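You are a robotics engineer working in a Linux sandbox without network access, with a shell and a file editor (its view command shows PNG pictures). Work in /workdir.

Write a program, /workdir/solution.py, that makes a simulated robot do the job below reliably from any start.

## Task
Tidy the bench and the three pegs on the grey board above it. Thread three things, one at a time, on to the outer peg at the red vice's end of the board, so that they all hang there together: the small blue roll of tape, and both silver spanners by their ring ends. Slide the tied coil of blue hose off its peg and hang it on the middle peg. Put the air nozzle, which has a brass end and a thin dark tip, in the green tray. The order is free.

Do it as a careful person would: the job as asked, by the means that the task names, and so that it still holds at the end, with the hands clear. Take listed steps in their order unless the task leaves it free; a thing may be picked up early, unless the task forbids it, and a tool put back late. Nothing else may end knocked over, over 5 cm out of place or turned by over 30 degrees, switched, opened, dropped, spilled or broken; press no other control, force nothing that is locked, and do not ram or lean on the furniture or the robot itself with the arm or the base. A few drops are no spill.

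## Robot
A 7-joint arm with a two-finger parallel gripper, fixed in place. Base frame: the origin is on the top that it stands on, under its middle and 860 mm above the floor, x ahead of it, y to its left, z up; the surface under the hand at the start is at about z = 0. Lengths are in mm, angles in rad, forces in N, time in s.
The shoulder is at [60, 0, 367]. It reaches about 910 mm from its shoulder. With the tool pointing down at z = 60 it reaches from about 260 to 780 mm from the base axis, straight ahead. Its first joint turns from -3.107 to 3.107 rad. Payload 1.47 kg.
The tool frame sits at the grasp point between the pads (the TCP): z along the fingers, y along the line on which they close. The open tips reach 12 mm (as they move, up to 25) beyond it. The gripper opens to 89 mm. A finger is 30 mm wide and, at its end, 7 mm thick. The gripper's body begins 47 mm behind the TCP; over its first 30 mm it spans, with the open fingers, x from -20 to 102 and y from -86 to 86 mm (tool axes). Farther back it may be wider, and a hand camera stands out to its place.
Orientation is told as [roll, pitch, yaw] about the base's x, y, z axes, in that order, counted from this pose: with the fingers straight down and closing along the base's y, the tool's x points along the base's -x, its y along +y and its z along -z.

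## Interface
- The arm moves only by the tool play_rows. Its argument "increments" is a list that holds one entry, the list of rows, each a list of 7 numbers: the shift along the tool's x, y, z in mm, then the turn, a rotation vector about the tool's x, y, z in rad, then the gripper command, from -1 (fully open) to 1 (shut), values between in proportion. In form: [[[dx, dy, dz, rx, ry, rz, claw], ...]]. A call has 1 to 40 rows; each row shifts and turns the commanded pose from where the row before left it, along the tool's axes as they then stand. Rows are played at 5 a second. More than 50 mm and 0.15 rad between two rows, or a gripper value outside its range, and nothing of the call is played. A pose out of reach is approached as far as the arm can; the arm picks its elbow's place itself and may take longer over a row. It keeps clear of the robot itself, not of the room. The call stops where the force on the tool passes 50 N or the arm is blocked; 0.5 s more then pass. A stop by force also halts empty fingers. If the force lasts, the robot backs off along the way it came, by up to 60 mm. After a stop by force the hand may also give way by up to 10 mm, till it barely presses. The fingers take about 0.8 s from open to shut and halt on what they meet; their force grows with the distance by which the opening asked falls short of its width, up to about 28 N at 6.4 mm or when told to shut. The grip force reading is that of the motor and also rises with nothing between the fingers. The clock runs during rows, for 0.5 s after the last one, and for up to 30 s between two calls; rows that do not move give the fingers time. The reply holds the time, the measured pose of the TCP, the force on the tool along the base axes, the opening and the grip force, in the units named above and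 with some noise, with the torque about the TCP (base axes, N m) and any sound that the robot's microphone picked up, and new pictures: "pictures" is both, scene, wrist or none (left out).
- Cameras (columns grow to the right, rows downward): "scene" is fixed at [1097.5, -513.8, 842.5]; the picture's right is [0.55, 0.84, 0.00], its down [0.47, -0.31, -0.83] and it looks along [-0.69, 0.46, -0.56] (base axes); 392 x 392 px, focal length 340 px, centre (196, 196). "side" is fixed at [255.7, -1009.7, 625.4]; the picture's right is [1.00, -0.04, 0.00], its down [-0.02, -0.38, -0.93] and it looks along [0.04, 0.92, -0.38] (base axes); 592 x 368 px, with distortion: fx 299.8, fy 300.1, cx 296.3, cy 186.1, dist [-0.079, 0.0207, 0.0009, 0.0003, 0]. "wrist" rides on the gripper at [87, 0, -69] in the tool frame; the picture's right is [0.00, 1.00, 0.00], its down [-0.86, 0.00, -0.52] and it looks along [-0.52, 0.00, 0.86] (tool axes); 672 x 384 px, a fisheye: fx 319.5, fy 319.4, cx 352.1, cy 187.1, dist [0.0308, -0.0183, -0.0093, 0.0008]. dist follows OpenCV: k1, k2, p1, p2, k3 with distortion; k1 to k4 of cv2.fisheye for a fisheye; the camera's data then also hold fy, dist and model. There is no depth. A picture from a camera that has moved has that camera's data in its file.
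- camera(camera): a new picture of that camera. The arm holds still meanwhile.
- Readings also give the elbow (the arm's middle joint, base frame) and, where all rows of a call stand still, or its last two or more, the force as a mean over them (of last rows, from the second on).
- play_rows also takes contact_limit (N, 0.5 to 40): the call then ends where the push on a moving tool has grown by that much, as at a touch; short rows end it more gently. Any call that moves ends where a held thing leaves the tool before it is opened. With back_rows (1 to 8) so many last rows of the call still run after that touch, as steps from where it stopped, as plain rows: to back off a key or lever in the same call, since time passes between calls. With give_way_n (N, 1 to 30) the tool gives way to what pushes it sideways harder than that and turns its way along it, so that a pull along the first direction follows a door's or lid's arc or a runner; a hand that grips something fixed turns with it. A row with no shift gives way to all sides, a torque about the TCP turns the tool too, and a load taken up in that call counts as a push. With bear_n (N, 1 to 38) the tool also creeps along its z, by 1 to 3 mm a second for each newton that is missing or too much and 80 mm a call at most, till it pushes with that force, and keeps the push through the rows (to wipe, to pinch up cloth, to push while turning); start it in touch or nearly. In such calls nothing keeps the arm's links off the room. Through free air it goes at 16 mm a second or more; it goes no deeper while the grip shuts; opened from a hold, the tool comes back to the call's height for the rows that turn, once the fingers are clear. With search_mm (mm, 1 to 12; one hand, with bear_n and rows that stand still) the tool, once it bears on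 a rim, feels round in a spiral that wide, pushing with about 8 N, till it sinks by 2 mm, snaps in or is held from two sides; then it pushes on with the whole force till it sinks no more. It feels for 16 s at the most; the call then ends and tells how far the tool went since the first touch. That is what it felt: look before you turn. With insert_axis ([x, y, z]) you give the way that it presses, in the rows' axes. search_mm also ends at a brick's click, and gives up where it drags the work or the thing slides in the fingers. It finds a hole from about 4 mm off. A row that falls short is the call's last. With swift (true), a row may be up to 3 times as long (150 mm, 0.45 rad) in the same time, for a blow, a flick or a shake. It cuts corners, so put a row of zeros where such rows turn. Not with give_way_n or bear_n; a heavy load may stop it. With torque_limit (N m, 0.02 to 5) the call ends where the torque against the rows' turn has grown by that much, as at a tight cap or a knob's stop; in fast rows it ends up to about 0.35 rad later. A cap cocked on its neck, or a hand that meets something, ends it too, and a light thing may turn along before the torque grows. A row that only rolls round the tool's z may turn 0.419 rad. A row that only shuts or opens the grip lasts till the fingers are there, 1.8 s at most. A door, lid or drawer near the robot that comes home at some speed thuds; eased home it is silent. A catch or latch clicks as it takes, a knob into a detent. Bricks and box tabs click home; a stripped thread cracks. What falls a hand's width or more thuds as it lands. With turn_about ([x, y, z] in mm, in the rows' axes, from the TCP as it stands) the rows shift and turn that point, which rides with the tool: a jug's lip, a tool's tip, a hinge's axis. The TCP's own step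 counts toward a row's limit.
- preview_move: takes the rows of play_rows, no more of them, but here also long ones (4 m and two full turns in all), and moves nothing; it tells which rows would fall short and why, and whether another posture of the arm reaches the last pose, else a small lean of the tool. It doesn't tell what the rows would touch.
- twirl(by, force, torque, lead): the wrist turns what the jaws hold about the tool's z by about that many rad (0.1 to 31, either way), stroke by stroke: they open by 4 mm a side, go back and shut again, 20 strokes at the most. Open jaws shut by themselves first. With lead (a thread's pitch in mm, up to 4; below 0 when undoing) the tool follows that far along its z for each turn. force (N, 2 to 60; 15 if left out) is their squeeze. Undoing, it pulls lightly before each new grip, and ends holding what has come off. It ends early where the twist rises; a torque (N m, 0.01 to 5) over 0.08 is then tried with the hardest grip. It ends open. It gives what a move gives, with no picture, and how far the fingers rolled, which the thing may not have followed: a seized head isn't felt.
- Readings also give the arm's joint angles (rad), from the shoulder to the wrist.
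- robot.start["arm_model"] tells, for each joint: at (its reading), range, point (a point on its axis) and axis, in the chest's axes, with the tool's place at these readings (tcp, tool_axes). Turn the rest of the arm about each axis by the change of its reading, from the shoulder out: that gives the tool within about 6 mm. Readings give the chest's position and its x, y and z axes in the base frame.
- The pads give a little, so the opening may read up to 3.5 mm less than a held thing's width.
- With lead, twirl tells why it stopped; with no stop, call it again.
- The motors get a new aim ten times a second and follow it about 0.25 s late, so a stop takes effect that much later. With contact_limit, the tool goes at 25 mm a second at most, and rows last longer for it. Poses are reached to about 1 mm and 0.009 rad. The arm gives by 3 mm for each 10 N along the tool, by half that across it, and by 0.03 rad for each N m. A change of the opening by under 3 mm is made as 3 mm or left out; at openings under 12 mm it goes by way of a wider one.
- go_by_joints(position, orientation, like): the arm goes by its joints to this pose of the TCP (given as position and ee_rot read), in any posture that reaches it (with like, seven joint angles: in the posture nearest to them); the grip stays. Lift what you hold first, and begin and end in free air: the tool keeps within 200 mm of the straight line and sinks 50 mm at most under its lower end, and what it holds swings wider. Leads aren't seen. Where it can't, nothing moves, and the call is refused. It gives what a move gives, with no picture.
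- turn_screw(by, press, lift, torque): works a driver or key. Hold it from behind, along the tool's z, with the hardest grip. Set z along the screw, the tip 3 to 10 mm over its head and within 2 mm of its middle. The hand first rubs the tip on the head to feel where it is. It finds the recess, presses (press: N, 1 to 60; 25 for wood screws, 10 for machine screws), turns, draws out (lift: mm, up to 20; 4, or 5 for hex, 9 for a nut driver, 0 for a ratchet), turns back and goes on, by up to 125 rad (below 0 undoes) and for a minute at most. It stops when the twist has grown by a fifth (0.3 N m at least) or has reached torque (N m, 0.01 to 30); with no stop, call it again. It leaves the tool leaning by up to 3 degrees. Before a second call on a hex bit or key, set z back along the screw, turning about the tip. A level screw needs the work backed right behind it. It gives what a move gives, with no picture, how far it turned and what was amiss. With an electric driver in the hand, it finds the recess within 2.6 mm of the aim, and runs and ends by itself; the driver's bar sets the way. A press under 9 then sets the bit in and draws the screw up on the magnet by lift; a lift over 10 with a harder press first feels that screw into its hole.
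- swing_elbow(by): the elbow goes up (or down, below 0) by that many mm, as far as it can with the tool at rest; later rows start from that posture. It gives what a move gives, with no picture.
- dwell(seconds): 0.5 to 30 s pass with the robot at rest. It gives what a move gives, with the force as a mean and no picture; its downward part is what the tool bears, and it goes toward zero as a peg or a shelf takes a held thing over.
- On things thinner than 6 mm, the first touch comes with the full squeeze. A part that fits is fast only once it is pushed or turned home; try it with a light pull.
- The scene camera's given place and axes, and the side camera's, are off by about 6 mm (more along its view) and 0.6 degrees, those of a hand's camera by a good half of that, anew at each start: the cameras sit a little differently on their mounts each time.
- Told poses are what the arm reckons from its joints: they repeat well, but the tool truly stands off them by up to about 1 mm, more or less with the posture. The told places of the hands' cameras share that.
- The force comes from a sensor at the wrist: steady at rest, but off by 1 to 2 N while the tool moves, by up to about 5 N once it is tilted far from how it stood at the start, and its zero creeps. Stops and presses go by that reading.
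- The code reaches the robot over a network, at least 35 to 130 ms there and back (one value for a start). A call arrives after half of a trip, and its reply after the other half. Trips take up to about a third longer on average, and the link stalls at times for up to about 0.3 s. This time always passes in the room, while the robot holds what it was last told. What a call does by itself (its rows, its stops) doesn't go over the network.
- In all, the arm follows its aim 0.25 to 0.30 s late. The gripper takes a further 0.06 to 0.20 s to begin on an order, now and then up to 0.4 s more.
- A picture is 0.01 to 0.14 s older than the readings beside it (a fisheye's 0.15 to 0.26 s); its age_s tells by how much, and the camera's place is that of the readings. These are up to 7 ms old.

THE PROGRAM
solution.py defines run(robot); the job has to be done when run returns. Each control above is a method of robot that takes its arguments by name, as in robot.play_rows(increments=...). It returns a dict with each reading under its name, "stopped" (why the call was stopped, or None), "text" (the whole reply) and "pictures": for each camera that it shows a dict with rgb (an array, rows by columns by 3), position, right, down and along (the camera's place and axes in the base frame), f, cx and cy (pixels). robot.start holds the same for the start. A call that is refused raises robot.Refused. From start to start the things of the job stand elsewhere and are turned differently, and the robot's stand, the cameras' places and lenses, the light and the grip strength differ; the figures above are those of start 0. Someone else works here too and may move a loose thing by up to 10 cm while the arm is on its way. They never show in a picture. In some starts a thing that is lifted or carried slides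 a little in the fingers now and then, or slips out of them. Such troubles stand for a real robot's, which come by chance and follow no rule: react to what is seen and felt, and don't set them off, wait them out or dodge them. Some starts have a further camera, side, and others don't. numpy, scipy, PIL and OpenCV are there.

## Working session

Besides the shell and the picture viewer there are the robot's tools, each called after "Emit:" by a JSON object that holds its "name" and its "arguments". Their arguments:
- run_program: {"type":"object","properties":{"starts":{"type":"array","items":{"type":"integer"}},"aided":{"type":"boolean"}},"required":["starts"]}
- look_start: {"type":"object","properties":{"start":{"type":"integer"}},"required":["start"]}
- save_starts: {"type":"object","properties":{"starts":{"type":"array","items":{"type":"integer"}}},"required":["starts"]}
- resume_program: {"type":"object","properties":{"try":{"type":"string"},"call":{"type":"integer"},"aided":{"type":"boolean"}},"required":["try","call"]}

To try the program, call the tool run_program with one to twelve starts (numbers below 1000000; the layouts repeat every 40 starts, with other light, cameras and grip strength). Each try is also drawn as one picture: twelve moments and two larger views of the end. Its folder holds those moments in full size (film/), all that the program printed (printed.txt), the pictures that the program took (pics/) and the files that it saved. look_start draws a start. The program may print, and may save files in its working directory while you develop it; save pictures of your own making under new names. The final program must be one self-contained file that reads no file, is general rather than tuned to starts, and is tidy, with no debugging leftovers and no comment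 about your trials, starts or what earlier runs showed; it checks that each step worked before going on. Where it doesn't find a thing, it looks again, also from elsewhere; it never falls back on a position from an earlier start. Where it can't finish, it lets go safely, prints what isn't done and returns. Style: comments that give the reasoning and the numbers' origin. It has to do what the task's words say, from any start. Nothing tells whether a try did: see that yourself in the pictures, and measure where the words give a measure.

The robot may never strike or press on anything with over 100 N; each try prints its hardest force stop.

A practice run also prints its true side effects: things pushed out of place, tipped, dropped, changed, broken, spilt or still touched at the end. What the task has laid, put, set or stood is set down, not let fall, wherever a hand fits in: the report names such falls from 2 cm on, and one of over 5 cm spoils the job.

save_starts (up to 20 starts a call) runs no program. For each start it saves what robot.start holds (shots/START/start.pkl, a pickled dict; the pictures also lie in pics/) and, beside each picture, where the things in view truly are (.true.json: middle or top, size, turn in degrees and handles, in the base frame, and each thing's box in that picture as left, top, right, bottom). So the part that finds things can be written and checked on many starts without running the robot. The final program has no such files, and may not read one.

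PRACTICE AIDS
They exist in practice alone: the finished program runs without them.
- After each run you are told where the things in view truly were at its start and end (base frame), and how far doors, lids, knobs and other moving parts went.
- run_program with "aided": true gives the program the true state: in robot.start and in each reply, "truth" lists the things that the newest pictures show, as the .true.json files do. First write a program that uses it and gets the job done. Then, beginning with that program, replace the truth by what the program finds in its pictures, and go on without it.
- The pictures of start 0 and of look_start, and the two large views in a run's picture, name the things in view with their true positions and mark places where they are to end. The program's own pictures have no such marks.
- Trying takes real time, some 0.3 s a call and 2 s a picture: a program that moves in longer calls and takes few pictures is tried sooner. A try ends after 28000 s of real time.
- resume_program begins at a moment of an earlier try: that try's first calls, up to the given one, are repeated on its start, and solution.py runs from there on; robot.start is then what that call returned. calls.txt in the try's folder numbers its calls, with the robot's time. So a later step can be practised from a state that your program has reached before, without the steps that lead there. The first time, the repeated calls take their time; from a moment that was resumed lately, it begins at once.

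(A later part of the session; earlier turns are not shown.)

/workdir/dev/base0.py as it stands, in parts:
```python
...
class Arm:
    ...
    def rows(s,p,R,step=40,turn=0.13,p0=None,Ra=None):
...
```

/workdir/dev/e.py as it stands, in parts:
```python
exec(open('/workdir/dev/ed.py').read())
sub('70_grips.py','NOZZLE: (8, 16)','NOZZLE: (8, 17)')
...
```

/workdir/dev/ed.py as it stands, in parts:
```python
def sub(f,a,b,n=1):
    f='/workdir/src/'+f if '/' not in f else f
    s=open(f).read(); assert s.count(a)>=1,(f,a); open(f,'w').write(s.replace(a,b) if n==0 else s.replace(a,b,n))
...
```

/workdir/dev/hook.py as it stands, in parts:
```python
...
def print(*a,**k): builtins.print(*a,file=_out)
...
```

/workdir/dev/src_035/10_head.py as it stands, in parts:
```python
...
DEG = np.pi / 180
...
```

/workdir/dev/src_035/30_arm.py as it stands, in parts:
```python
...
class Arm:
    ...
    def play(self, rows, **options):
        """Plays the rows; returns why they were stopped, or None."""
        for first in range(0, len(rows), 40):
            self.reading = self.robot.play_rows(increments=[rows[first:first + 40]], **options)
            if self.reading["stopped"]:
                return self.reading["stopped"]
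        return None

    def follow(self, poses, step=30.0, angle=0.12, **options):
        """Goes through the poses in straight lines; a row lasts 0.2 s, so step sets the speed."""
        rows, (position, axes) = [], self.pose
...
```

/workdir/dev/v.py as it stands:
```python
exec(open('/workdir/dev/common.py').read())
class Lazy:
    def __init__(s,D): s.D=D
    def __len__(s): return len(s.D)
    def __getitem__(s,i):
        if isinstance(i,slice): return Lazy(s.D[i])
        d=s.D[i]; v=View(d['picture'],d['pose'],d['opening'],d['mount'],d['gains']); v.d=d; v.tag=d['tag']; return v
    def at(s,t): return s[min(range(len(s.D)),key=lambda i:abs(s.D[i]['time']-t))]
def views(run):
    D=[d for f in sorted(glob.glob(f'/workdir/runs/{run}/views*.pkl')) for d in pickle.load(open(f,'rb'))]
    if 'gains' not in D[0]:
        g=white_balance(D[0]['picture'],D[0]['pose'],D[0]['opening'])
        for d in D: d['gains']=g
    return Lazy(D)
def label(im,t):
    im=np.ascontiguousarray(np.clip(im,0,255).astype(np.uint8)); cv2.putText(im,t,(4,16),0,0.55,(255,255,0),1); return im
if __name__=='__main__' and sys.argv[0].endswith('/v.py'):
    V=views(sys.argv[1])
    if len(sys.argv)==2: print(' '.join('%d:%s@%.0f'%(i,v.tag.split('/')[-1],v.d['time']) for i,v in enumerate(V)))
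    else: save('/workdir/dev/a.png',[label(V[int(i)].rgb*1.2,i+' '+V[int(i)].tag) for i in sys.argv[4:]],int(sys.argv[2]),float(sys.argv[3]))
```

View /workdir/dev/a.png

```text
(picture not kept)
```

```bash
cd /workdir; head -3 runs/044_start219/calls.txt | cut -c1-400; awk '$0 ~ /32[0-9]\.[0-9]/ || $0 ~ /33[0-9]\.[0-9]/' runs/044_start219/calls.txt | cut -c1-300 | head -20; ls runs/044_start219/pics | head; python3 - <<'E'
import re,glob
import numpy as np
for f in sorted(glob.glob('/workdir/runs/044_*/log.txt')+glob.glob('/workdir/runs/035_*/log.txt')):
    L=open(f).read().splitlines(); out=[]; inth=False
    for l in L:
        if '> thread' in l: inth=True
        elif '> take' in l or '! thread' in l or 'hanging' in l: inth=False
        if inth and 'stop:' in l and 'force on' in l:
            m=re.search(r'row (\d+).*F (\[.*?\]) at (\[.*?\])',l); out.append(m[1]+m[2].replace('  ',' '))
    print(f.split('/')[-2],' '.join(out[:7]))
E
```

```text
1 0.9 s play_rows
2 2.5 s play_rows
3 3.7 s go_by_joints
180 320.7 s go_by_joints
181 321.7 s go_by_joints
182 322.6 s play_rows
183 325.3 s play_rows
184 327.3 s play_rows
185 330.4 s play_rows
186 339.0 s play_rows
638 1323.7 s go_by_joints
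639 1324.9 s go_by_joints
640 1326.1 s go_by_joints
641 1327.2 s go_by_joints
642 1328.4 s go_by_joints
643 1329.5 s go_by_joints
644 1331.5 s go_by_joints
645 1332.7 s go_by_joints
646 1333.8 s go_by_joints
647 1334.7 s play_rows
648 1336.9 s play_rows
1123 2323.2 s play_rows
1124 2324.0 s play_rows
000_scene.json
000_scene.png
000_side.json
000_side.png
000_wrist.json
000_wrist.png
001_wrist.json
001_wrist.png
014_wrist.json
014_wrist.png
035_start201 8[1. 1.9 0.8] 7[0.5 2.1 0.7] 15[1.2 1.9 0.5]
035_start202 9[-0.4 -1.  0.3] 7[0.4 0.1 0. ] 3[ 0.1 -0.7 0.3] 11[ 0.4 -0.4 0.5]
035_start203 9[-1.1 -3.5 1.3] 7[-1.2 -3.8 1.1] 18[-1.7 -3.7 1.6]
035_start204 7[0.1 0.2 0.9] 8[-0.2 0.4 1.2] 16[ 0.5 -0.1 1.1]
035_start205 4[0.2 0.1 0.2] 7[-0.2 0.1 0.4] 17[-0.1 0.  0. ]
035_start207 7[-0.3 -1.9 0.1] 14[-1.1 -1.4 0.7]
035_start208 7[0.7 0.3 1.2] 7[0.6 0.1 1.3] 15[-0.1 0.2 1.5]
035_start209 7[ 0.2 -1.  0.9] 8[ 0.5 -1.2 0.9] 17[ 0. -1.1 1. ]
035_start210 8[ 0. -1.2 0.2] 7[ 0.7 -1.2 -0.3] 15[ 0.1 -1.7 0.6]
035_start211 8[0.5 0.3 0.6] 5[-0.2 -0.3 0.1] 15[ 0.1 -0.4 0.2]
035_start212 8[ 4.5 -0.5 2.4] 8[ 3.7 -0.9 1.9] 16[ 3.1 -0.6 2.4]
035_start213 39[-0.4 -0.1 1.8] 3[-0.1 0.2 2. ] 8[ 0. -0.5 1.9] 17[-0.6 0.  2.5]
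044_start214 8[-0.5 -0.2 0. ] 7[-0.6 -0.1 -0.4] 16[-0.1 -0.1 -0.1]
044_start215 8[ 1.1 -1.2 0. ] 4[ 0.6 -1.  0.2] 16[ 0.9 -1.  0.1]
044_start216 6[ 2.8 2.2 -1.3] 7[ 1.7 2. -1.2] 18[ 2.3 2.3 -1. ]
044_start217 9[-1.4 0.2 1.6] 7[-1. -0.3 1.2] 16[-0.9 -0.1 1.3]
044_start218 7[0.6 0. 1. ] 7[0. 0. 0.9] 15[0.3 0. 1.1]
044_start219 12[-2.8 -5.2 -0.8] 14[-2.7 -4.5 -0.8] 14[-2.6 -4.7 -0.8] 13[-2.9 -5. -0.7] 14[-2.7 -4.8 -0.5] 13[-3.1 -4.8 -0.7] 13[-2.9 -5.3 -0.9]
044_start220 9[ 0.1 -0.7 1.8] 8[-0.2 -1.1 1.6] 16[ 0.1 -1.3 1.8]
044_start221 8[-2.1 0.1 0.8] 7[-2.7 0.3 0.3] 17[-3.8 0.4 0.2]
044_start222 7[-0.3 -2.9 0.2] 7[ 0.2 -2.5 -0.1] 16[-0.1 -3. -0.1]
044_start223 8[ 0.2 -0.7 0. ] 7[ 0.5 -0.7 -0.2] 16[-0.2 -1.  0.3]
044_start224 9[-0.6 -0.5 -0.1] 7[-0.7 -0.8 0.1] 16[-1.1 0.  0.3]
044_start225 9[-0.2 -0.2 0.9] 8[ 1.2 -0.3 0.1] 17[ 0.3 -0.1 0.5]
```

```bash
cd /workdir; cat dev/ed.py; cp -r src dev/src_044; python3 - <<'E'
exec(open('dev/ed.py').read())
sub('30_arm.py','''        """Plays the rows; returns why they were stopped, or None."""
        for first in range(0, len(rows), 40):
            self.reading = self.robot.play_rows(increments=[rows[first:first + 40]], **options)
''','''        """Plays the rows; returns why they were stopped, or None.

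        The force reading drifts by up to 1 N for every 8 degrees of tilt, and a contact limit counts from the
        start of a call. So a call that feels its way turns the tool only a little, or the drift would end it.
        """
        turned = np.cumsum([np.linalg.norm(row[3:6]) for row in rows]) * ("contact_limit" in options)
        for _, part in itertools.groupby(range(len(rows)), key=lambda k: (k // 40, turned[k] // (11 * DEG))):
            self.reading = self.robot.play_rows(increments=[[rows[k] for k in part]], **options)
''')
E
grep -n "tidy_nozzle" -m1 runs/044_start224/log.txt; sed -n '10,75p' runs/044_start224/log.txt | cut -c1-230
```

```text
def sub(f,a,b,n=1):
    f='/workdir/src/'+f if '/' not in f else f
    s=open(f).read(); assert s.count(a)>=1,(f,a); open(f,'w').write(s.replace(a,b) if n==0 else s.replace(a,b,n))
def cut(f,a,b,new):
    f='/workdir/src/'+f if '/' not in f else f
    s=open(f).read(); i=s.index(a); j=s.index(b,i+1) if b else len(s); open(f,'w').write(s[:i]+new+s[j:])
12: 194.1  > tidy_nozzle()
 132.5  > survey()
 194.1  seen {'spanner': ['0.94 [ 438.2 -195.4]/89', '0.91 [ 187.9 -125.5]/-148'], 'tape': ['0.87 [ 198.5 -340.2]/0'], 'nozzle': ['0.96 [ 770.6 -103.4]/-144'], 'tray': ['0.88 [ 426.3 -458.7]/-3']} vice (np.float64(29312.0), array(
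 194.1  > tidy_nozzle()
 194.1   > take(nozzle )
 228.1    round [ 770.6 -103.4    0. ] {'spanner': ['0.94 [ 438.2 -195.4]/89', '0.91 [ 187.9 -125.5]/-148'], 'tape': ['0.87 [ 198.5 -340.2]/0'], 'nozzle': ['0.97 [ 772.4 -103. ]/-145'], 'tray': ['0.88 [ 426.3 -458.7]/-3']}
 245.8    begin() = Way(6.0 cr2.0 end=[ 739.1 -117.1   27.3] z=[ 81.  21. -54.] x15 n=3) 
 246.7    spot nozzle 0.97 [ 772.4 -103. ]/-145 -> 0.97 [ 770.6 -104.2]/-145
 259.4    spot nozzle 0.97 [ 770.6 -104.2]/-145 -> 0.96 [ 771.2 -104.2]/-144
 263.5     stop: stopped in row 12: the force on the tool changed by as much as was ask F [-0.9  0.  -0.2] at [ 735.3 -119.8   36.2]
 263.5    settle([[ 738.3 -119.    27.3]/16] 1.44) = 10.30 
 266.4   ! take(nozzle ) Failed('the fingers stand 0 mm apart, so they have not got the nozzle')
 266.4  ! tidy_nozzle() Failed('the fingers stand 0 mm apart, so they have not got the nozzle')
 266.4  > recover()
 281.3  > tidy_nozzle()
 281.3   > take(nozzle )
 295.5    begin() = Way(13.3 cr0.0 end=[763.5 -83.2  28.6] z=[ 20. -28. -94.] x126 n=4 RAKE) 
 296.4    spot nozzle 0.96 [ 771.2 -104.2]/-144 -> 0.97 [ 770.4 -103. ]/-146
 308.3    spot nozzle 0.97 [ 770.4 -103. ]/-146 -> 0.70 [ 770.3 -102.9]/-141
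 308.3    > push(nozzle Way(13.3 cr0.0 end=[761.4 -82.5  28.6] z=[ 22. -27. -94.] x129 n=4 RAKE))
 314.2      stop: stopped in row 8: the force on the tool changed by as much as was aske F [-0.7  0.4  0.2] at [ 699.9 -133.2   28.7]
 314.2     settle([[ 699.4 -133.    28.6]/129]) = 0.12 
 341.1     round [832.4 -52.4   0. ] {'spanner': ['0.94 [ 438.2 -195.4]/89', '0.91 [ 187.9 -125.5]/-148'], 'tape': ['0.87 [ 198.5 -340.2]/0'], 'nozzle': ['0.98 [819.5 -58.4]/-141'], 'tray': ['0.88 [ 426.3 -458.7]/-3']}
 367.4    begin() = Way(4.5 cr12.6 end=[815.7 -56.   30.4] z=[ 47.  16. -87.] x-161 n=3) 
 368.2    spot nozzle 0.98 [819.5 -58.4]/-141 -> 0.98 [823.3 -58.5]/-141
 382.9    spot nozzle 0.98 [823.3 -58.5]/-141 -> 0.77 [824.6 -57.6]/-141
 386.7     stop: stopped in row 11: the force on the tool changed by as much as was ask F [-0.6  0.2 -0.1] at [815.3 -56.7  47.9]
 386.7    settle([[820.7 -55.1  30.4]/-161] 1.71) = 19.23 
 386.7   ! take(nozzle ) Failed('the fingers came down on something beside the nozzle')
 386.7  ! tidy_nozzle() Failed('the fingers came down on something beside the nozzle')
 386.7  > recover()
 401.9  > tidy_nozzle()
 401.9   > take(nozzle )
 417.6    begin() = Way(8.6 cr11.9 end=[785.2   5.9  26.6] z=[ 73. -36. -57.] x-26 n=4 RAKE) 
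 418.4    spot nozzle 0.77 [824.6 -57.6]/-141 -> 0.98 [820.7 -57.8]/-141
 432.6    spot nozzle 0.98 [820.7 -57.8]/-141 -> 0.86 [818.2 -60. ]/-141
 432.6    > push(nozzle Way(8.6 cr11.9 end=[778.4   3.2  26.6] z=[ 74. -36. -57.] x-26 n=4 RAKE))
 436.3      stop: stopped in row 11: the arm was blocked; the commanded pose is now the  F [-0.7 -0.2 -0.8] at [872.3 -41.2  41.9]
 436.3     settle([[880.7 -46.7  26.6]/-26]) = 15.30 
 436.3    ! push(nozzle Way(8.6 cr11.9 end=[778.4   3.2  26.6] z=[ 74. -36. -57.] x-26 n=4 RAKE)) Failed('the fingers came down on something behind the nozzle')
 436.3   ! take(nozzle ) Failed('the fingers came down on something behind the nozzle')
 436.3  ! tidy_nozzle() Failed('the fingers came down on something behind the nozzle')
 436.3  > recover()
 451.1  > tidy_nozzle()
 451.1   > take(nozzle )
 467.9    begin() = Way(8.0 cr9.1 end=[733.  -23.8  26.6] z=[ 52. -64. -57.] x-51 n=4 RAKE) 
 468.8    spot nozzle 0.86 [818.2 -60. ]/-141 -> 0.98 [821.2 -56.9]/-141
 483.3    spot nozzle 0.98 [821.2 -56.9]/-141 -> 0.61 [820.5 -58.7]/-140
 483.3    > push(nozzle Way(8.0 cr9.1 end=[734.6 -24.1  26.6] z=[ 53. -63. -57.] x-50 n=4 RAKE))
 486.2      stop: stopped in row 7: the force on the tool changed by as much as was aske F [-1.4  0.2 -0.3] at [784.  -79.9  51.4]
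 486.2     settle([[ 803.5 -105.8   26.6]/-50]) = 24.80 
 486.2    ! push(nozzle Way(8.0 cr9.1 end=[734.6 -24.1  26.6] z=[ 53. -63. -57.] x-50 n=4 RAKE)) Failed('the fingers came down on something behind the nozzle')
 486.2   ! take(nozzle ) Failed('the fingers came down on something behind the nozzle')
 486.2  ! tidy_nozzle() Failed('the fingers came down on something behind the nozzle')
 486.2  > recover()
 499.7  > tidy_nozzle()
 499.7   > take(nozzle )
 520.5    begin() = Way(6.7 cr11.4 end=[816.6 -56.3  30.4] z=[ 47.  17. -87.] x20 n=3) 
 521.3    spot nozzle 0.61 [820.5 -58.7]/-140 -> 0.98 [820.2 -58. ]/-141
 533.5    spot nozzle 0.98 [820.2 -58. ]/-141 -> 0.96 [819.3 -59.5]/-142
 537.2     stop: stopped in row 11: the force on the tool changed by as much as was ask F [-0.5 -0.1  0.5] at [811.5 -58.3  45.3]
 537.2    settle([[815.5 -57.1  30.4]/18] 1.71) = 16.63 
 537.2   ! take(nozzle ) Failed('the fingers came down on something beside the nozzle')
 537.2  ! tidy_nozzle() Failed('the fingers came down on something beside the nozzle')
 537.2  > recover()
 549.7  > tidy_nozzle()
 549.7   > take(nozzle )
```

```bash
cd /workdir; python3 dev/v.py 044_start224 | cut -c1-1500; cat src/20_model.py | sed -n 1,60p
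```

```text
0:find_board@1 1:find_board@17 2:find_board@24 3:measure_peg@31 4:measure_peg@37 5:measure_peg@46 6:measure_peg@50 7:measure_peg@64 8:measure_peg@71 9:measure_peg@74 10:look_at_coil@86 11:look_at_coil@90 12:move_coil@114 13:look_at_coil@129 14:look_at_coil@132 15:survey@144 16:survey@152 17:survey@162 18:survey@170 19:survey@184 20:survey@194 21:take@209 22:take@218 23:take@228 24:take@247 25:take@259 26:take@296 27:take@308 28:push@341 29:take@368 30:take@383 31:take@418 32:take@433 33:take@469 34:take@483 35:take@521 36:take@534 37:take@565 38:take@579 39:take@616 40:take@629 41:take@643 42:thread@660 43:hang@704 44:take@725 45:take@739 46:push@777 47:take@792 48:take@806 49:take@821 50:thread@845 51:hang@886 52:take@902 53:take@913 54:take@928 55:thread@948 56:hang@988 57:look_at_coil@1019 58:look_at_coil@1024 59:take@1042 60:take@1071 61:take@1085 62:take@1111 63:take@1124 64:take@1156 65:take@1168 66:take@1201 67:take@1214 68:take@1265 69:take@1279 70:hang@1327

# ------------------------------------------------------------------------- the robot's shape

OPEN = 88.8           # the widest opening, as it reads
TRANSIT_Z = 250.0     # the tallest thing on the bench, the gauge's column, ends about 25 mm lower
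PLATE = np.array([[-140.0, -120.0, 62.0], [140.0, 220.0, 106.0]])  # the robot's own base plate
MAST = np.array([-110.0, 160.0])  # its own camera mast, with the space that the arm keeps from it


def tip_reach(opening):
    """How far the fingertips stand beyond the TCP; felt on a flat top at these openings."""
    return float(np.interp(opening, [0, 13, 27, 45, 62, OPEN], [24.4, 25.3, 25.3, 23.6, 20.9, 12.3]))


def hand_spheres(opening):
    """The hand as spheres (x, y, z, radius in the tool frame): fingers, links, body, camera."""
    tip, half = tip_reach(opening), opening / 2
    knuckle_y = np.interp(opening, [0, 44, OPEN], [46, 60, 75])
    knuckle_z = np.interp(opening, [0, 44, OPEN], [-42, -52, -68])
    spheres = [(-42, 0, -92, 19), (-42, 0, -110, 19), (92, 0, -83, 20), (60, 0, -106, 12), (0, 0, -76, 27)]
    for s in (-1, 1):
        for x in (-11, 0, 11):
            spheres += [(x, s * (half + 3.5), tip - 4, 4), (x * 0.8, s * (half + 7), tip - 17, 7),
                        (x * 0.8, s * (half + 7), tip - 32, 7)]
        spheres += [(0, s * (half + 11), tip - 50, 14), (0, s * knuckle_y, knuckle_z, 12),
                    (0, s * (half + 11 + knuckle_y) / 2, (tip - 50 + knuckle_z) / 2, 12),
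                    (0, s * 27, -76, 27), (0, s * 16, -118, 35), (15, s * 43, -58, 10), (-15, s * 43, -58, 10)]
    return np.array(spheres, float)


def clear_of_stand(centres, radii):
    """How far spheres stay from the robot's plate, foot, column and mast."""
    x, y, z = np.moveaxis(centres, -1, 0)
    plate = np.linalg.norm(centres - np.clip(centres, PLATE[0], PLATE[1]), axis=-1)
    foot = np.hypot(np.maximum(np.hypot(x, y) - 100, 0), np.maximum(z - PLATE[0, 2], 0))
    column = np.hypot(np.hypot(x - 60, y), np.maximum(z - 367, 0)) - 48
    from_mast = np.hypot(x - MAST[0], y - MAST[1])
    mast = np.minimum(np.hypot(from_mast, np.maximum(z - 830, 0)) - 48, np.hypot(from_mast, z - 870) - 80)
    return np.minimum.reduce([plate, foot, column, mast]) - radii


class Kinematics:
    """The arm's model; every method takes many postures at once."""

    SHOULDER = slice(0, 4)    # spheres that turn on the column
    UPPER_ARM = slice(0, 10)
    FOREARM = slice(10, 15)
    WRIST = 15                # this sphere and all after it ride with the wrist or the hand
    HAND = 19

    def __init__(self, start):
        model = start["arm_model"]
        chest, origin = np.array(start["chest axes"]).T, np.array(start["chest position"])
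        self.at = np.array(model["at"])
        self.axes = unit(np.array(model["axis"]) @ chest.T)
        self.points = np.array(model["point"]) @ chest.T + origin
        self.tcp = chest @ model["tcp"] + origin
        self.tool = chest @ np.array(model["tool_axes"]).T
        self.shoulder = self.points[1]
        self.low, self.high = np.array(model["range"]).T + [[0.06], [-0.06]]
```

```bash
cd /workdir; python3 dev/v.py 044_start224 2 1 21 24 25 27 29 30
```

```text
(no output)
```

View /workdir/dev/a.png

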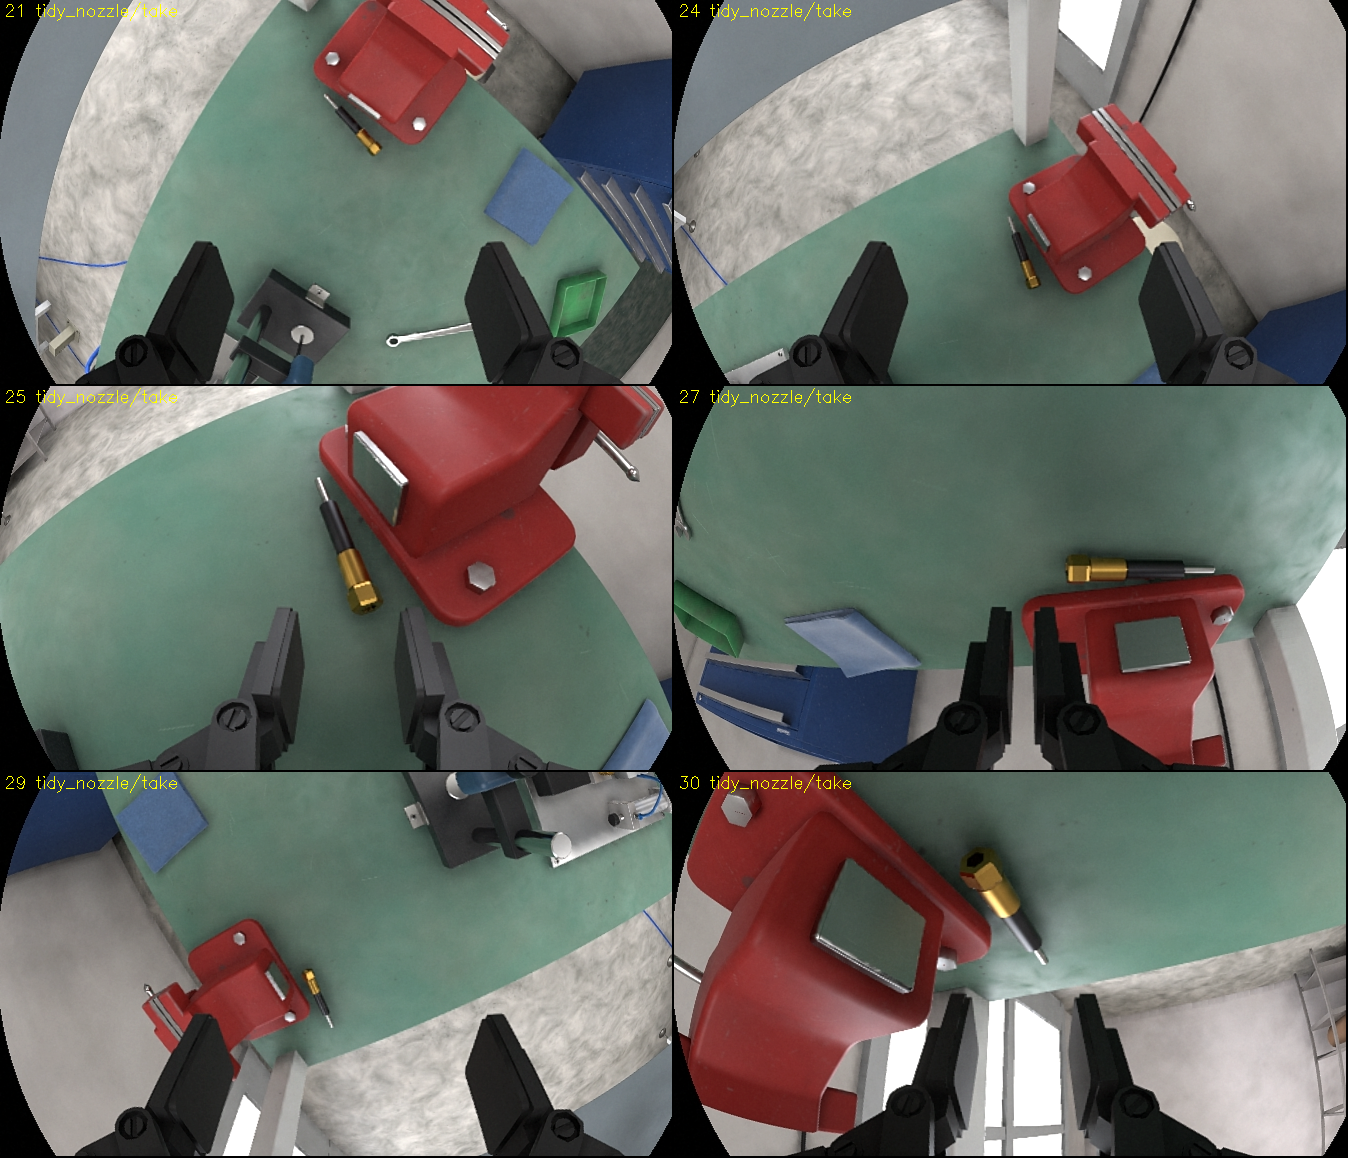

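```bash
cd /workdir; cat dev/drop2.py; cat dev/mk.sh; cat dev/st.py; cat src/60_bench.py
```

```text
# ---- probe: let spanners fall from the top of the lift, then finish the job
_grip=Job.grip; _dropped=[0,0]
def grip(self,shape,way):
    _grip(self,shape,way)
    x=self.arm.robot.start['position']; plan=PLANS[min(PLANS,key=lambda p:np.linalg.norm(np.array(p)-x))]
    k=min(self.hung[SPANNER],1)
    if shape is SPANNER and _dropped[k]<plan[k]:
        _dropped[k]+=1; self.arm.go([moved(self.arm.pose,-150*UP)]); self.arm.set_opening(30); self.arm.rest(); self.arm.set_opening(0); raise Failed('let fall on purpose')
Job.grip=grip
PLANS={(383.4, 76.4, 608.5): (0, 0), (306.0, 95.2, 660.2): (4, 0), (337.9, 198.3, 641.4): (3, 4)}
cd /workdir; if [ "$1" = final ]; then cat src/*.py > solution.py; else cat src/*.py dev/hook.py > solution.py; fi; python3 -m py_compile solution.py && wc -l solution.py
# state(run(s), t): a Job as it stood at that time
exec(open('/workdir/dev/v.py').read())
exec(open('/workdir/dev/plan_test.py').read().split("if __name__")[0].split("\n",1)[1])
def state(N,*runs):
    r=R(); r.start=start(N); J=Job(r); J.peg=2
    for run,t in runs:
        for v in views(run):
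            if v.d['time']<=t:
                if v.d['board']: J.board=Board(*v.d['board'])
                if v.d['held'] is None and not v.tag.startswith(('find_board','move_coil')) and v.tag!='hang': J.bench.add(v)
    return J

# ------------------------------------------------------------- finding the things on the bench

BENCH_HUE = (0.155, 0.08)  # the greenness and blueness of the bench's mat
RING_X = 74.4              # from a spanner's middle to the middle of its ring
RING_RADII = (7.3, 10.5)
TAPE_RADII = (16.0, 20.0, 31.0)  # its bore, its card core, its outside


def material(view, name):
    """How much each pixel looks like that material, from 0 to 1; the limits lie between the things' hues."""
    green, blue = view.green - BENCH_HUE[0], view.blue - BENCH_HUE[1]
    if name.startswith("not "):
        return 1 - material(view, name[4:])
    if name == "backdrop":  # the mat, which a sheen may pale, or the blue rag
        backdrop = np.maximum(ramp(green, -0.105, -0.06) * ramp(np.abs(blue), 0.25, 0.12), material(view, "blue"))
        return cv2.dilate(backdrop, np.ones((3, 3)))  # bright things bleed their hue a pixel into it
    if name == "deep blue":  # the tape's tread, unlike the rag; highlights pale it in stripes, which are bridged
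        return cv2.dilate(ramp(blue, 0.6, 0.85), np.ones((11, 11)))
    return {"bare": lambda: ramp(green, -0.09, -0.04) * ramp(green, 0.14, 0.08) * ramp(np.abs(blue), 0.25, 0.12),
            "tray": lambda: ramp(green, 0.04, 0.12) * ramp(np.abs(blue), 0.35, 0.2),
            "grey": lambda: ramp(green, -0.04, -0.11) * ramp(np.abs(blue + 0.1), 0.4, 0.25),
            "blue": lambda: ramp(blue, 0.2, 0.4),
            "brass": lambda: ramp(blue, -0.25, -0.5) * ramp(green, -0.45, -0.3),
            "red": lambda: ramp(green, -0.45, -0.6) * ramp(blue, -0.5, -0.8)}[name]()


def bar(x, y, start, end, half_width):
    """The distance from a bar along x, below zero inside it; the outlines below are such distances."""
    return np.maximum(np.maximum(start - x, x - end), np.abs(y) - half_width)


def annulus(x, y, inner, outer):
    return np.abs(np.hypot(x, y) - (inner + outer) / 2) - (outer - inner) / 2


def spanner_outline(x, y):
    head = np.maximum(np.hypot(x + 73.5, y) - 14.5, -bar(x, y, -100, -70, 6.5))
    return np.minimum.reduce([annulus(x - RING_X, y, *RING_RADII), head, bar(x, y, -66, 66, 6.3 - x / 55)])


def edge_outline(x, y):
    return bar(x, y, -86, 86, 4.5)


def tape_outline(x, y):
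    return np.hypot(x, y) - TAPE_RADII[2]


def rim_outline(x, y):
    return bar(x, y, -TAPE_RADII[2], TAPE_RADII[2], 9.5)


def nozzle_outline(x, y):
    return np.minimum.reduce([bar(x, y, 38, 50, 8), bar(x, y, -27, 40, 6), bar(x, y, -51, 0, 2)])


def tray_outline(x, y):
    return bar(x, y, -55, 55, 50)


def round_about(outline, near, far, side=0):
    """A band along an outline; with a side, only on its left (1) or right (-1)."""
    return lambda x, y: np.maximum.reduce([near - outline(x, y), outline(x, y) - far, -side * y - 9 * (side == 0)])


class Shape:
    """A kind of thing as it lies: x runs along it, toward a spanner's ring or the nozzle's brass end.

    It looks the same again after a turn by period. Each part is (material, outline, heights). A fit of the
    parts is trusted from sure on, which lies about 0.1 above that of the best look-alikes.
    """

    def __init__(self, name, outline, radius, thickness, period, sure, parts, standing=None):
        self.name, self.outline, self.radius, self.thickness = name, outline, radius, thickness
        self.period, self.sure, self.parts = period, sure, parts
        self.standing = standing  # the shape that it shows if it has come to stand on its edge after a fall
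        size = np.clip(thickness / 2, 7, 15)
        x, y = np.mgrid[-radius:radius + 1:size, -2 * size:2.1 * size:size].reshape(2, -1)
        self.spheres = np.array([(u, v, thickness / 2, size) for u, v in zip(x, y) if outline(u, v) < 0])

    def points(self, frame):
        """The centres of the spheres that cover it where it lies in that frame."""
        return placed(frame, self.spheres[:, :3])


SPANNER_ON_EDGE = Shape("spanner", edge_outline, 100, 24, np.pi, 0.62, [
    ("grey", lambda x, y: bar(x, y, -62, 62, 3), [12]), ("grey", lambda x, y: bar(np.abs(x), y, 62, 84, 3), [12]),
    ("backdrop", round_about(edge_outline, 5, 12, 1), [12]), ("backdrop", round_about(edge_outline, 5, 12, -1), [12]),
    ("backdrop", lambda x, y: bar(np.abs(x), y, 93, 99, 5), [12])])
SPANNER = Shape("spanner", spanner_outline, 98, 9, 2 * np.pi, 0.55, [
    ("grey", lambda x, y: spanner_outline(x, y) + 20 * (np.abs(x) > 58), [6]),
    ("grey", lambda x, y: spanner_outline(x, y) + 20 * (np.abs(x) < 45), [6]),
    ("backdrop", round_about(spanner_outline, 1.5, 8, 1), [6]),
    ("backdrop", round_about(spanner_outline, 1.5, 8, -1), [6])], SPANNER_ON_EDGE)
TAPE_ON_RIM = Shape("tape", rim_outline, 52, 62, np.pi, 0.87, [
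    ("blue", lambda x, y: bar(x, y, -9, 9, 7), [4, 58]), ("blue", lambda x, y: bar(np.abs(x), y, 22, 30, 8), [31]),
    ("deep blue", rim_outline, [31]), ("not blue", round_about(rim_outline, 3, 12), [0, 31, 62])])
TAPE = Shape("tape", tape_outline, 48, 19, 0, 0.68, [
    ("blue", lambda x, y: annulus(x, y, *TAPE_RADII[1:]), [19]),
    ("not blue", lambda x, y: annulus(x, y, 10, TAPE_RADII[1]), [19]),
    ("not blue", round_about(tape_outline, 3, 12), [0, 19])], TAPE_ON_RIM)
NOZZLE = Shape("nozzle", nozzle_outline, 62, 16, 2 * np.pi, 0.63, [
    ("brass", lambda x, y: bar(x, y, 13, 50, 6), [9]), ("grey", lambda x, y: bar(x, y, -27, 11, 3), [8]),
    ("backdrop", round_about(nozzle_outline, 2, 9), [8])])
TRAY = Shape("tray", tray_outline, 86, 30, np.pi, 0.55, [
    ("tray", round_about(tray_outline, -12, 0), [2, 30]), ("not tray", round_about(tray_outline, 0, 10), [2, 30])])
KINDS = (SPANNER, TAPE, NOZZLE, TRAY)


def lying(position, yaw):
    """The frame of a thing that lies on the bench."""
    return np.array([position[0], position[1], 0.0]), turn(UP * yaw)


def placed(frame, points):
    return frame[0] + np.asarray(points) @ frame[1].T


def in_sight(view, points):
    """1 where the points are in the picture and hidden neither by the hand nor by the robot's plate."""
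    seen = view.sample(view.shows(), points)
    for z in PLATE[:, 2]:
        share = (z - points[..., 2:]) / (view.position[2] - points[..., 2:] + 1e-6)
        xy = (points + (view.position - points) * share)[..., :2]
        seen[(xy > PLATE[0, :2]).all(-1) & (xy < PLATE[1, :2]).all(-1) & (np.abs(share[..., 0] - 0.5) < 0.5)] = 0
    return seen


def shape_scores(view, shape, frame, reach, pitch, angles, telling):
    """How well the shape fits, by angle, y and x about that frame: the product of its parts' fits.

    telling(view, points) is 1 for the points at which the picture counts, 0 for the others.
    """
    half = int(shape.radius / pitch)
    steps = np.arange(-half - int(reach / pitch), half + int(reach / pitch) + 1) * pitch
    grid = frame[0] + steps[:, None, None] * frame[1][:, 1] + steps[:, None] * frame[1][:, 0]
    x, y = np.meshgrid(*[np.arange(-half, half + 1) * pitch] * 2)
    scores = 1
    for name, outline, heights in shape.parts:
        planes = np.array([grid + z * frame[1][:, 2] for z in heights])
        seen, image = telling(view, planes).min(0), view.sample(material(view, name), planes)
        # A tall thing stands only where it shows both at its foot and at its top.
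        image = seen * (image.max(0) if name.startswith("not ") else image.min(0))
        fits = []
        for cos, sin in zip(np.cos(angles), np.sin(angles)):
            mask = ramp(outline(x * cos + y * sin, y * cos - x * sin), pitch / 2, -pitch / 2)
            match, shown = (cv2.matchTemplate(i, mask / mask.sum(), cv2.TM_CCORR) for i in (image, seen))
            fits.append((match + 0.1 * (1 - shown)) / (shown + 0.2 * (1 - shown)))  # a hidden part counts half
        scores = scores * np.array(fits)
    return scores


def refine(view, shape, frame, reach=10, telling=in_sight):
    """The shape's score and frame, found within that reach and 8 degrees of the given one."""
    angles = np.arange(-8, 9, 2) * DEG if shape.period else np.zeros(1)
    scores = shape_scores(view, shape, frame, reach, 1.0, angles, telling)
    _, (k, _) = peak(scores.max((1, 2))[None])
    score, place = peak(scores[int(round(k))])
    angle = np.interp(k, np.arange(len(angles)), angles)
    return score, (frame[0] + frame[1][:, :2] @ (place - reach), frame[1] @ turn(UP * angle))


class Thing:
    """Something on the bench: its shape, how well that fitted the picture, and its frame."""

    def __init__(self, shape, score, frame):
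        self.shape, self.score, self.frame = shape, score, frame
        self.place, self.points = frame[0], shape.points(frame)
        self.sure, self.stands = score > shape.sure, shape not in KINDS
        self.rank = score + self.sure * (2 - self.stands)  # to lie flat is by far the likelier

    def distance(self, place):
        return np.linalg.norm((self.place - place)[:2])

    def overlaps(self, other):
        """Whether the two would have to be one and the same."""
        x, y, _ = (other.place - self.place) @ self.frame[1]
        return np.hypot(x, y) < 28 or self.shape.outline(x, y) < 10


def find_shape(view, shape, near, reach, telling):
    """The things of that shape, if only a poor likeness, within that reach of a place on the bench."""
    origin = lying(near, 0)
    angles = np.arange(0, shape.period + 1e-3, 6 * DEG)
    scores = shape_scores(view, shape, origin, reach, 3.0, angles, telling)
    best, found = scores.max(0), []
    places = np.argwhere((best > 0.25) & (best == ndimage.maximum_filter(best, 21)))
    for row, column in sorted(places, key=lambda place: -best[tuple(place)])[:4]:
        position = origin[0][:2] + 3.0 * (np.array([column, row]) - len(best) // 2)
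        angle = angles[scores[:, row, column].argmax()]
        fits = [refine(view, shape, lying(position, angle + half), telling=telling)
                for half in (0, np.pi)[:1 + (shape is SPANNER)]]
        # A bright ring swells in the picture and may pass for the open end, unless that is in sight as well.
        fit = max(fits, key=lambda f: f[0] + 0.09 * telling(view, placed(f[1], [[RING_X, 0, 6]]))[0])
        found.append(Thing(shape, *fit))
    return [thing for thing in found if thing.score > 0.3]


def displacement(shape, was, now):
    """The least move, in the base frame, that brings a lying thing from one frame to the other."""
    angle = bearing(now[1][:, 0]) - bearing(was[1][:, 0])
    angle = (angle + shape.period / 2) % shape.period - shape.period / 2 if shape.period else 0.0
    return now[0] - turn(UP * angle) @ was[0], turn(UP * angle)


def fit_ring(view, held):
    """The frame of a held spanner in the tool's, from the edges of its ring; and a score of up to 1.

    Between the pads it can slide along itself and pivot; the small shift aside takes up the camera's error.
    """
    image = cv2.GaussianBlur(np.log(view.rgb + 12), (0, 0), 0.8)
    angles = np.arange(0, 360, 7.5) * DEG
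    radial = np.array([heading(a) for a in angles])
    camera = compose(invert(compose(view.pose, held)), (view.position, view.axes))[0] - [RING_X, 0, 0]
    facing, free, top = radial @ camera > 9, np.cos(angles) > -0.75, UP * SPANNER.thickness
    # The rim of the hole, its far rim where the wall inside shows, and the outline but for the shank.
    normals = np.vstack([radial, radial[radial @ camera < -9], radial[free]])
    edges = np.vstack([RING_RADII[0] * radial + top, RING_RADII[0] * radial[radial @ camera < -9],
                       (RING_RADII[1] * radial + top * ~facing[:, None])[free]]) + [RING_X, 0, 0]
    pinch, best = np.array([0, 0, tip_reach(12) - 3]), np.zeros(3)
    for spans, steps in (((16, 4, 12), (0.8, 0.8, 4)), ((2.4, 0.8, 4), (0.2, 0.2, 1))):
        slides, asides, pivots = (b + np.arange(-span, span + 0.01, step) for b, span, step in zip(best, spans, steps))
        shifts = np.array([[slide, aside, 0] for slide in slides for aside in asides])
        results = []
        for pivot in pivots:
            spin = turn([0, pivot * DEG, 0])
            frame = compose((pinch - spin @ pinch, spin), held)
            origin, axes = compose(view.pose, frame)
            outer, inner = (view.sample(image, origin + (shifts[:, None] + edges + side * normals) @ axes.T)
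                            for side in (0.45, -0.45))
            scores = np.tanh(np.linalg.norm(outer - inner, axis=-1) / 0.3).mean(1) - 0.003 * abs(pivot)
            k = np.argmax(scores)
            results.append((scores[k], [*shifts[k, :2], pivot], compose(frame, (shifts[k], np.eye(3)))))
        score, best, frame = max(results, key=lambda result: result[0])
    return score, frame


def spanners_hanging(view, bend, into):
    """How many spanners hang on a peg, in a view from some 40 degrees aside.

    They mirror the room, so only their sharp upright edges tell: those of one span up to 14 mm, of two 19 or more.
    """
    middle = bend + into * ROD_LENGTH / 2
    steps, drops = np.arange(-42.0, 42, 0.5), np.arange(58.0, 112, 1.5)  # below where the tape ends
    points = middle + steps[:, None] * unit(np.cross(middle - view.position, UP)) - drops[:, None, None] * UP
    image = ndimage.uniform_filter1d(view.sample(cv2.GaussianBlur(np.log(view.rgb + 12), (0, 0), 0.7), points), 5, 0)
    shown = view.sample(view.shows(), points)[:, 3:]
    sharp = (np.linalg.norm(image[:, 3:] - image[:, :-3], axis=-1) * shown).sum(0) > 0.14 * np.maximum(shown.sum(0), 12)
    return 0 if not sharp.any() else 1 if np.ptp(steps[3:][sharp]) < 16.5 else 2


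def tape_hanging(view, bend, into):
    """1 if the tape's blue face shows on a peg, else 0; spanners before it hide up to half of it."""
    middle = bend - UP * (TAPE_RADII[0] - ROD_RADIUS)
    face = circle(middle, np.mean(TAPE_RADII[1:]), np.cross(into, UP), UP)
    points = face + np.arange(-10.0, ROD_LENGTH, 3)[:, None, None] * into
    return int(view.sample(material(view, "blue"), points).mean(1).max() > 0.35)


def largest_patch(mask):
    patches = ndimage.label(mask)[0]
    return patches == 1 + np.argmax(np.bincount(patches.ravel(), minlength=2)[1:])


class Bench:
    """What may stand on the bench: the space through which no view has yet shown bare mat."""

    CELL, LAYER, REACH = 8.0, 15.0, 960.0

    def __init__(self):
        steps, heights = np.arange(-self.REACH, self.REACH, self.CELL), np.arange(3.0, TRANSIT_Z + 60, self.LAYER)
        self.points = np.stack(np.meshgrid(steps, steps, heights, indexing="ij"), -1)
        self.ground = self.points[:, :, 0]
        self.solid = self.points[..., 2] < TRANSIT_Z - 10
        self.bare = np.zeros(self.ground.shape[:2], bool)  # as the newest view of each place showed it
        self.green = np.zeros(self.ground.shape[:2], bool)  # the tray, which may cover a corner of the top
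        self.inland = np.zeros(self.ground.shape[:2])      # how far each place lies within the bench's edge
        self.risks = np.zeros(self.ground.shape[:2])       # the chance of losing a thing that falls there
        self.vice = (5000.0, None)  # the largest red patch so far: its area in square mm, and its middle

    def add(self, view):
        red = largest_patch(view.sample(material(view, "red"), self.points[:, :, 3]) > 0.5)
        if red.sum() * self.CELL ** 2 > self.vice[0]:
            self.vice = (red.sum() * self.CELL ** 2, self.ground[red].mean(0))
        bare = material(view, "bare") * view.shows()
        if bare.max() > 0.8:  # the gauge's column has the mat's hue, but is darker
            bare = cv2.erode(bare * (view.light > np.median(view.light[bare > 0.8]) - 0.4), np.ones((3, 3)))
        points = self.points[self.solid]
        pixels = np.round(view.project(points)).astype(int)
        inside = ((pixels >= 0) & (pixels < bare.shape[::-1])).all(1) & (points[:, 2] < view.position[2])
        self.solid[self.solid] = ~inside | (bare[tuple((pixels * inside[:, None]).T[::-1])] < 0.8)
        seen = in_sight(view, self.ground) > 0.9
        self.bare[seen] = view.sample(material(view, "bare"), self.ground)[seen] > 0.6
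        foot, rim = (view.sample(material(view, "tray"), self.ground + z * UP) for z in (0, TRAY.thickness))
        self.green |= seen & (np.minimum(foot, rim) > 0.5)
        self.find_edge()

    def find_edge(self):
        """The bench's top is the hull of the largest bare patch, as the floor has green specks too."""
        cells = np.argwhere(largest_patch(ndimage.binary_opening(~self.solid[:, :, 0] | self.green, np.ones((5, 5)))))
        top = np.zeros(self.inland.shape, np.uint8)
        if len(cells):
            cv2.fillConvexPoly(top, cv2.convexHull(cells[:, ::-1].astype(np.int32)), 1)
        self.inland = ndimage.distance_transform_edt(top, self.CELL)
        # A thing that falls from the hand comes to rest some 80 mm off: on the floor it is lost, on clutter it may be.
        self.risks = ndimage.gaussian_filter(np.where(top, 0.4 * self.solid[:, :, 0], 1.0), 80 / self.CELL)

    def cells(self, points):
        indices = np.round((points - self.ground[0, 0])[..., :2] / self.CELL).astype(int)
        return tuple(np.moveaxis(np.clip(indices, 0, len(self.ground) - 1), -1, 0))

    def from_edge(self, points):
        return self.inland[self.cells(points)]

    def risk(self, points):
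        return self.risks[self.cells(points)]

    def was_bare(self, thing):
        """Whether bare mat has shown where a thing lies now, so that it must have come there since."""
        under = self.solid[:, :, 0][self.cells(thing.points)][self.from_edge(thing.points) > 0]
        return under.sum() < 0.55 * len(under)

    def under(self, thing):
        """The cells that a thing covers; if it has always lain there, also the fringe that it hid from all views."""
        x, y, _ = np.moveaxis((self.ground - thing.place) @ thing.frame[1], -1, 0)
        return thing.shape.outline(x, y) < (4 if self.was_bare(thing) else 14)

    def vacate(self, thing):
        self.solid[self.under(thing)] = False

    def telling(self, view, points):
        """Beyond the edge the picture tells nothing: a thing may jut out there, and the floor has the hue of steel."""
        return in_sight(view, points) * (self.from_edge(points) > 0)

    def find(self, view, kind, fell_at, near=None, reach=520):
        """What looks like a thing of that kind, best first; fell_at is where one has fallen from, or None."""
        near, telling = view.position if near is None else near, self.telling
        found = [thing for thing in find_shape(view, kind, near, reach, telling) if self.from_edge(thing.place)]
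        if kind.standing and fell_at is not None:  # these plain shapes have many look-alikes, so more is asked
            found += [thing for thing in find_shape(view, kind.standing, near, reach, telling)
                      if thing.distance(fell_at) < 450 and self.from_edge(thing.place) > 35 and self.was_bare(thing)]
        found.sort(key=lambda thing: -thing.rank)
        return [thing for k, thing in enumerate(found) if not any(better.overlaps(thing) for better in found[:k])]

    def open_top(self):
        """The cells of the top but for its rim and what the robot's plate covers."""
        xy = self.ground[..., :2]
        return (self.inland > 25) & ~((xy > PLATE[0, :2] - 25) & (xy < PLATE[1, :2] + 25)).all(-1)

    def clutter(self, known):
        """A function that gives the distances of points from all that may stand there, but for the known things."""
        solid = self.solid & (self.open_top() & self.solid[:, :, 0])[..., None]
        for thing in known:
            solid[self.under(thing)] = False
        # Space that was only ever seen against the floor floats; real things rise from the top.
        solid = ndimage.binary_propagation(solid & (self.points[..., 2] < self.LAYER), np.ones((3, 3, 3)), solid)
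        solid = np.flip(np.logical_or.accumulate(np.flip(solid, 2), 2), 2)
        size = np.array([self.CELL, self.CELL, self.LAYER])
        solid[0, 0, 0] = True  # the distances need something to be counted from
        distance = ndimage.distance_transform_edt(~solid, size) - ndimage.distance_transform_edt(solid, size)
        return lambda points: ndimage.map_coordinates(
            distance, np.moveaxis((points - self.points[0, 0, 0]) / size, -1, 0), order=1, mode="nearest")

    def free_places(self, radius):
        """Points of the bench with that much bare mat all round, or the roomiest that there are."""
        room = ndimage.distance_transform_edt(self.bare & self.open_top(), self.CELL)[::4, ::4]
        return self.ground[::4, ::4][room >= min(radius, 0.8 * room.max())]
```

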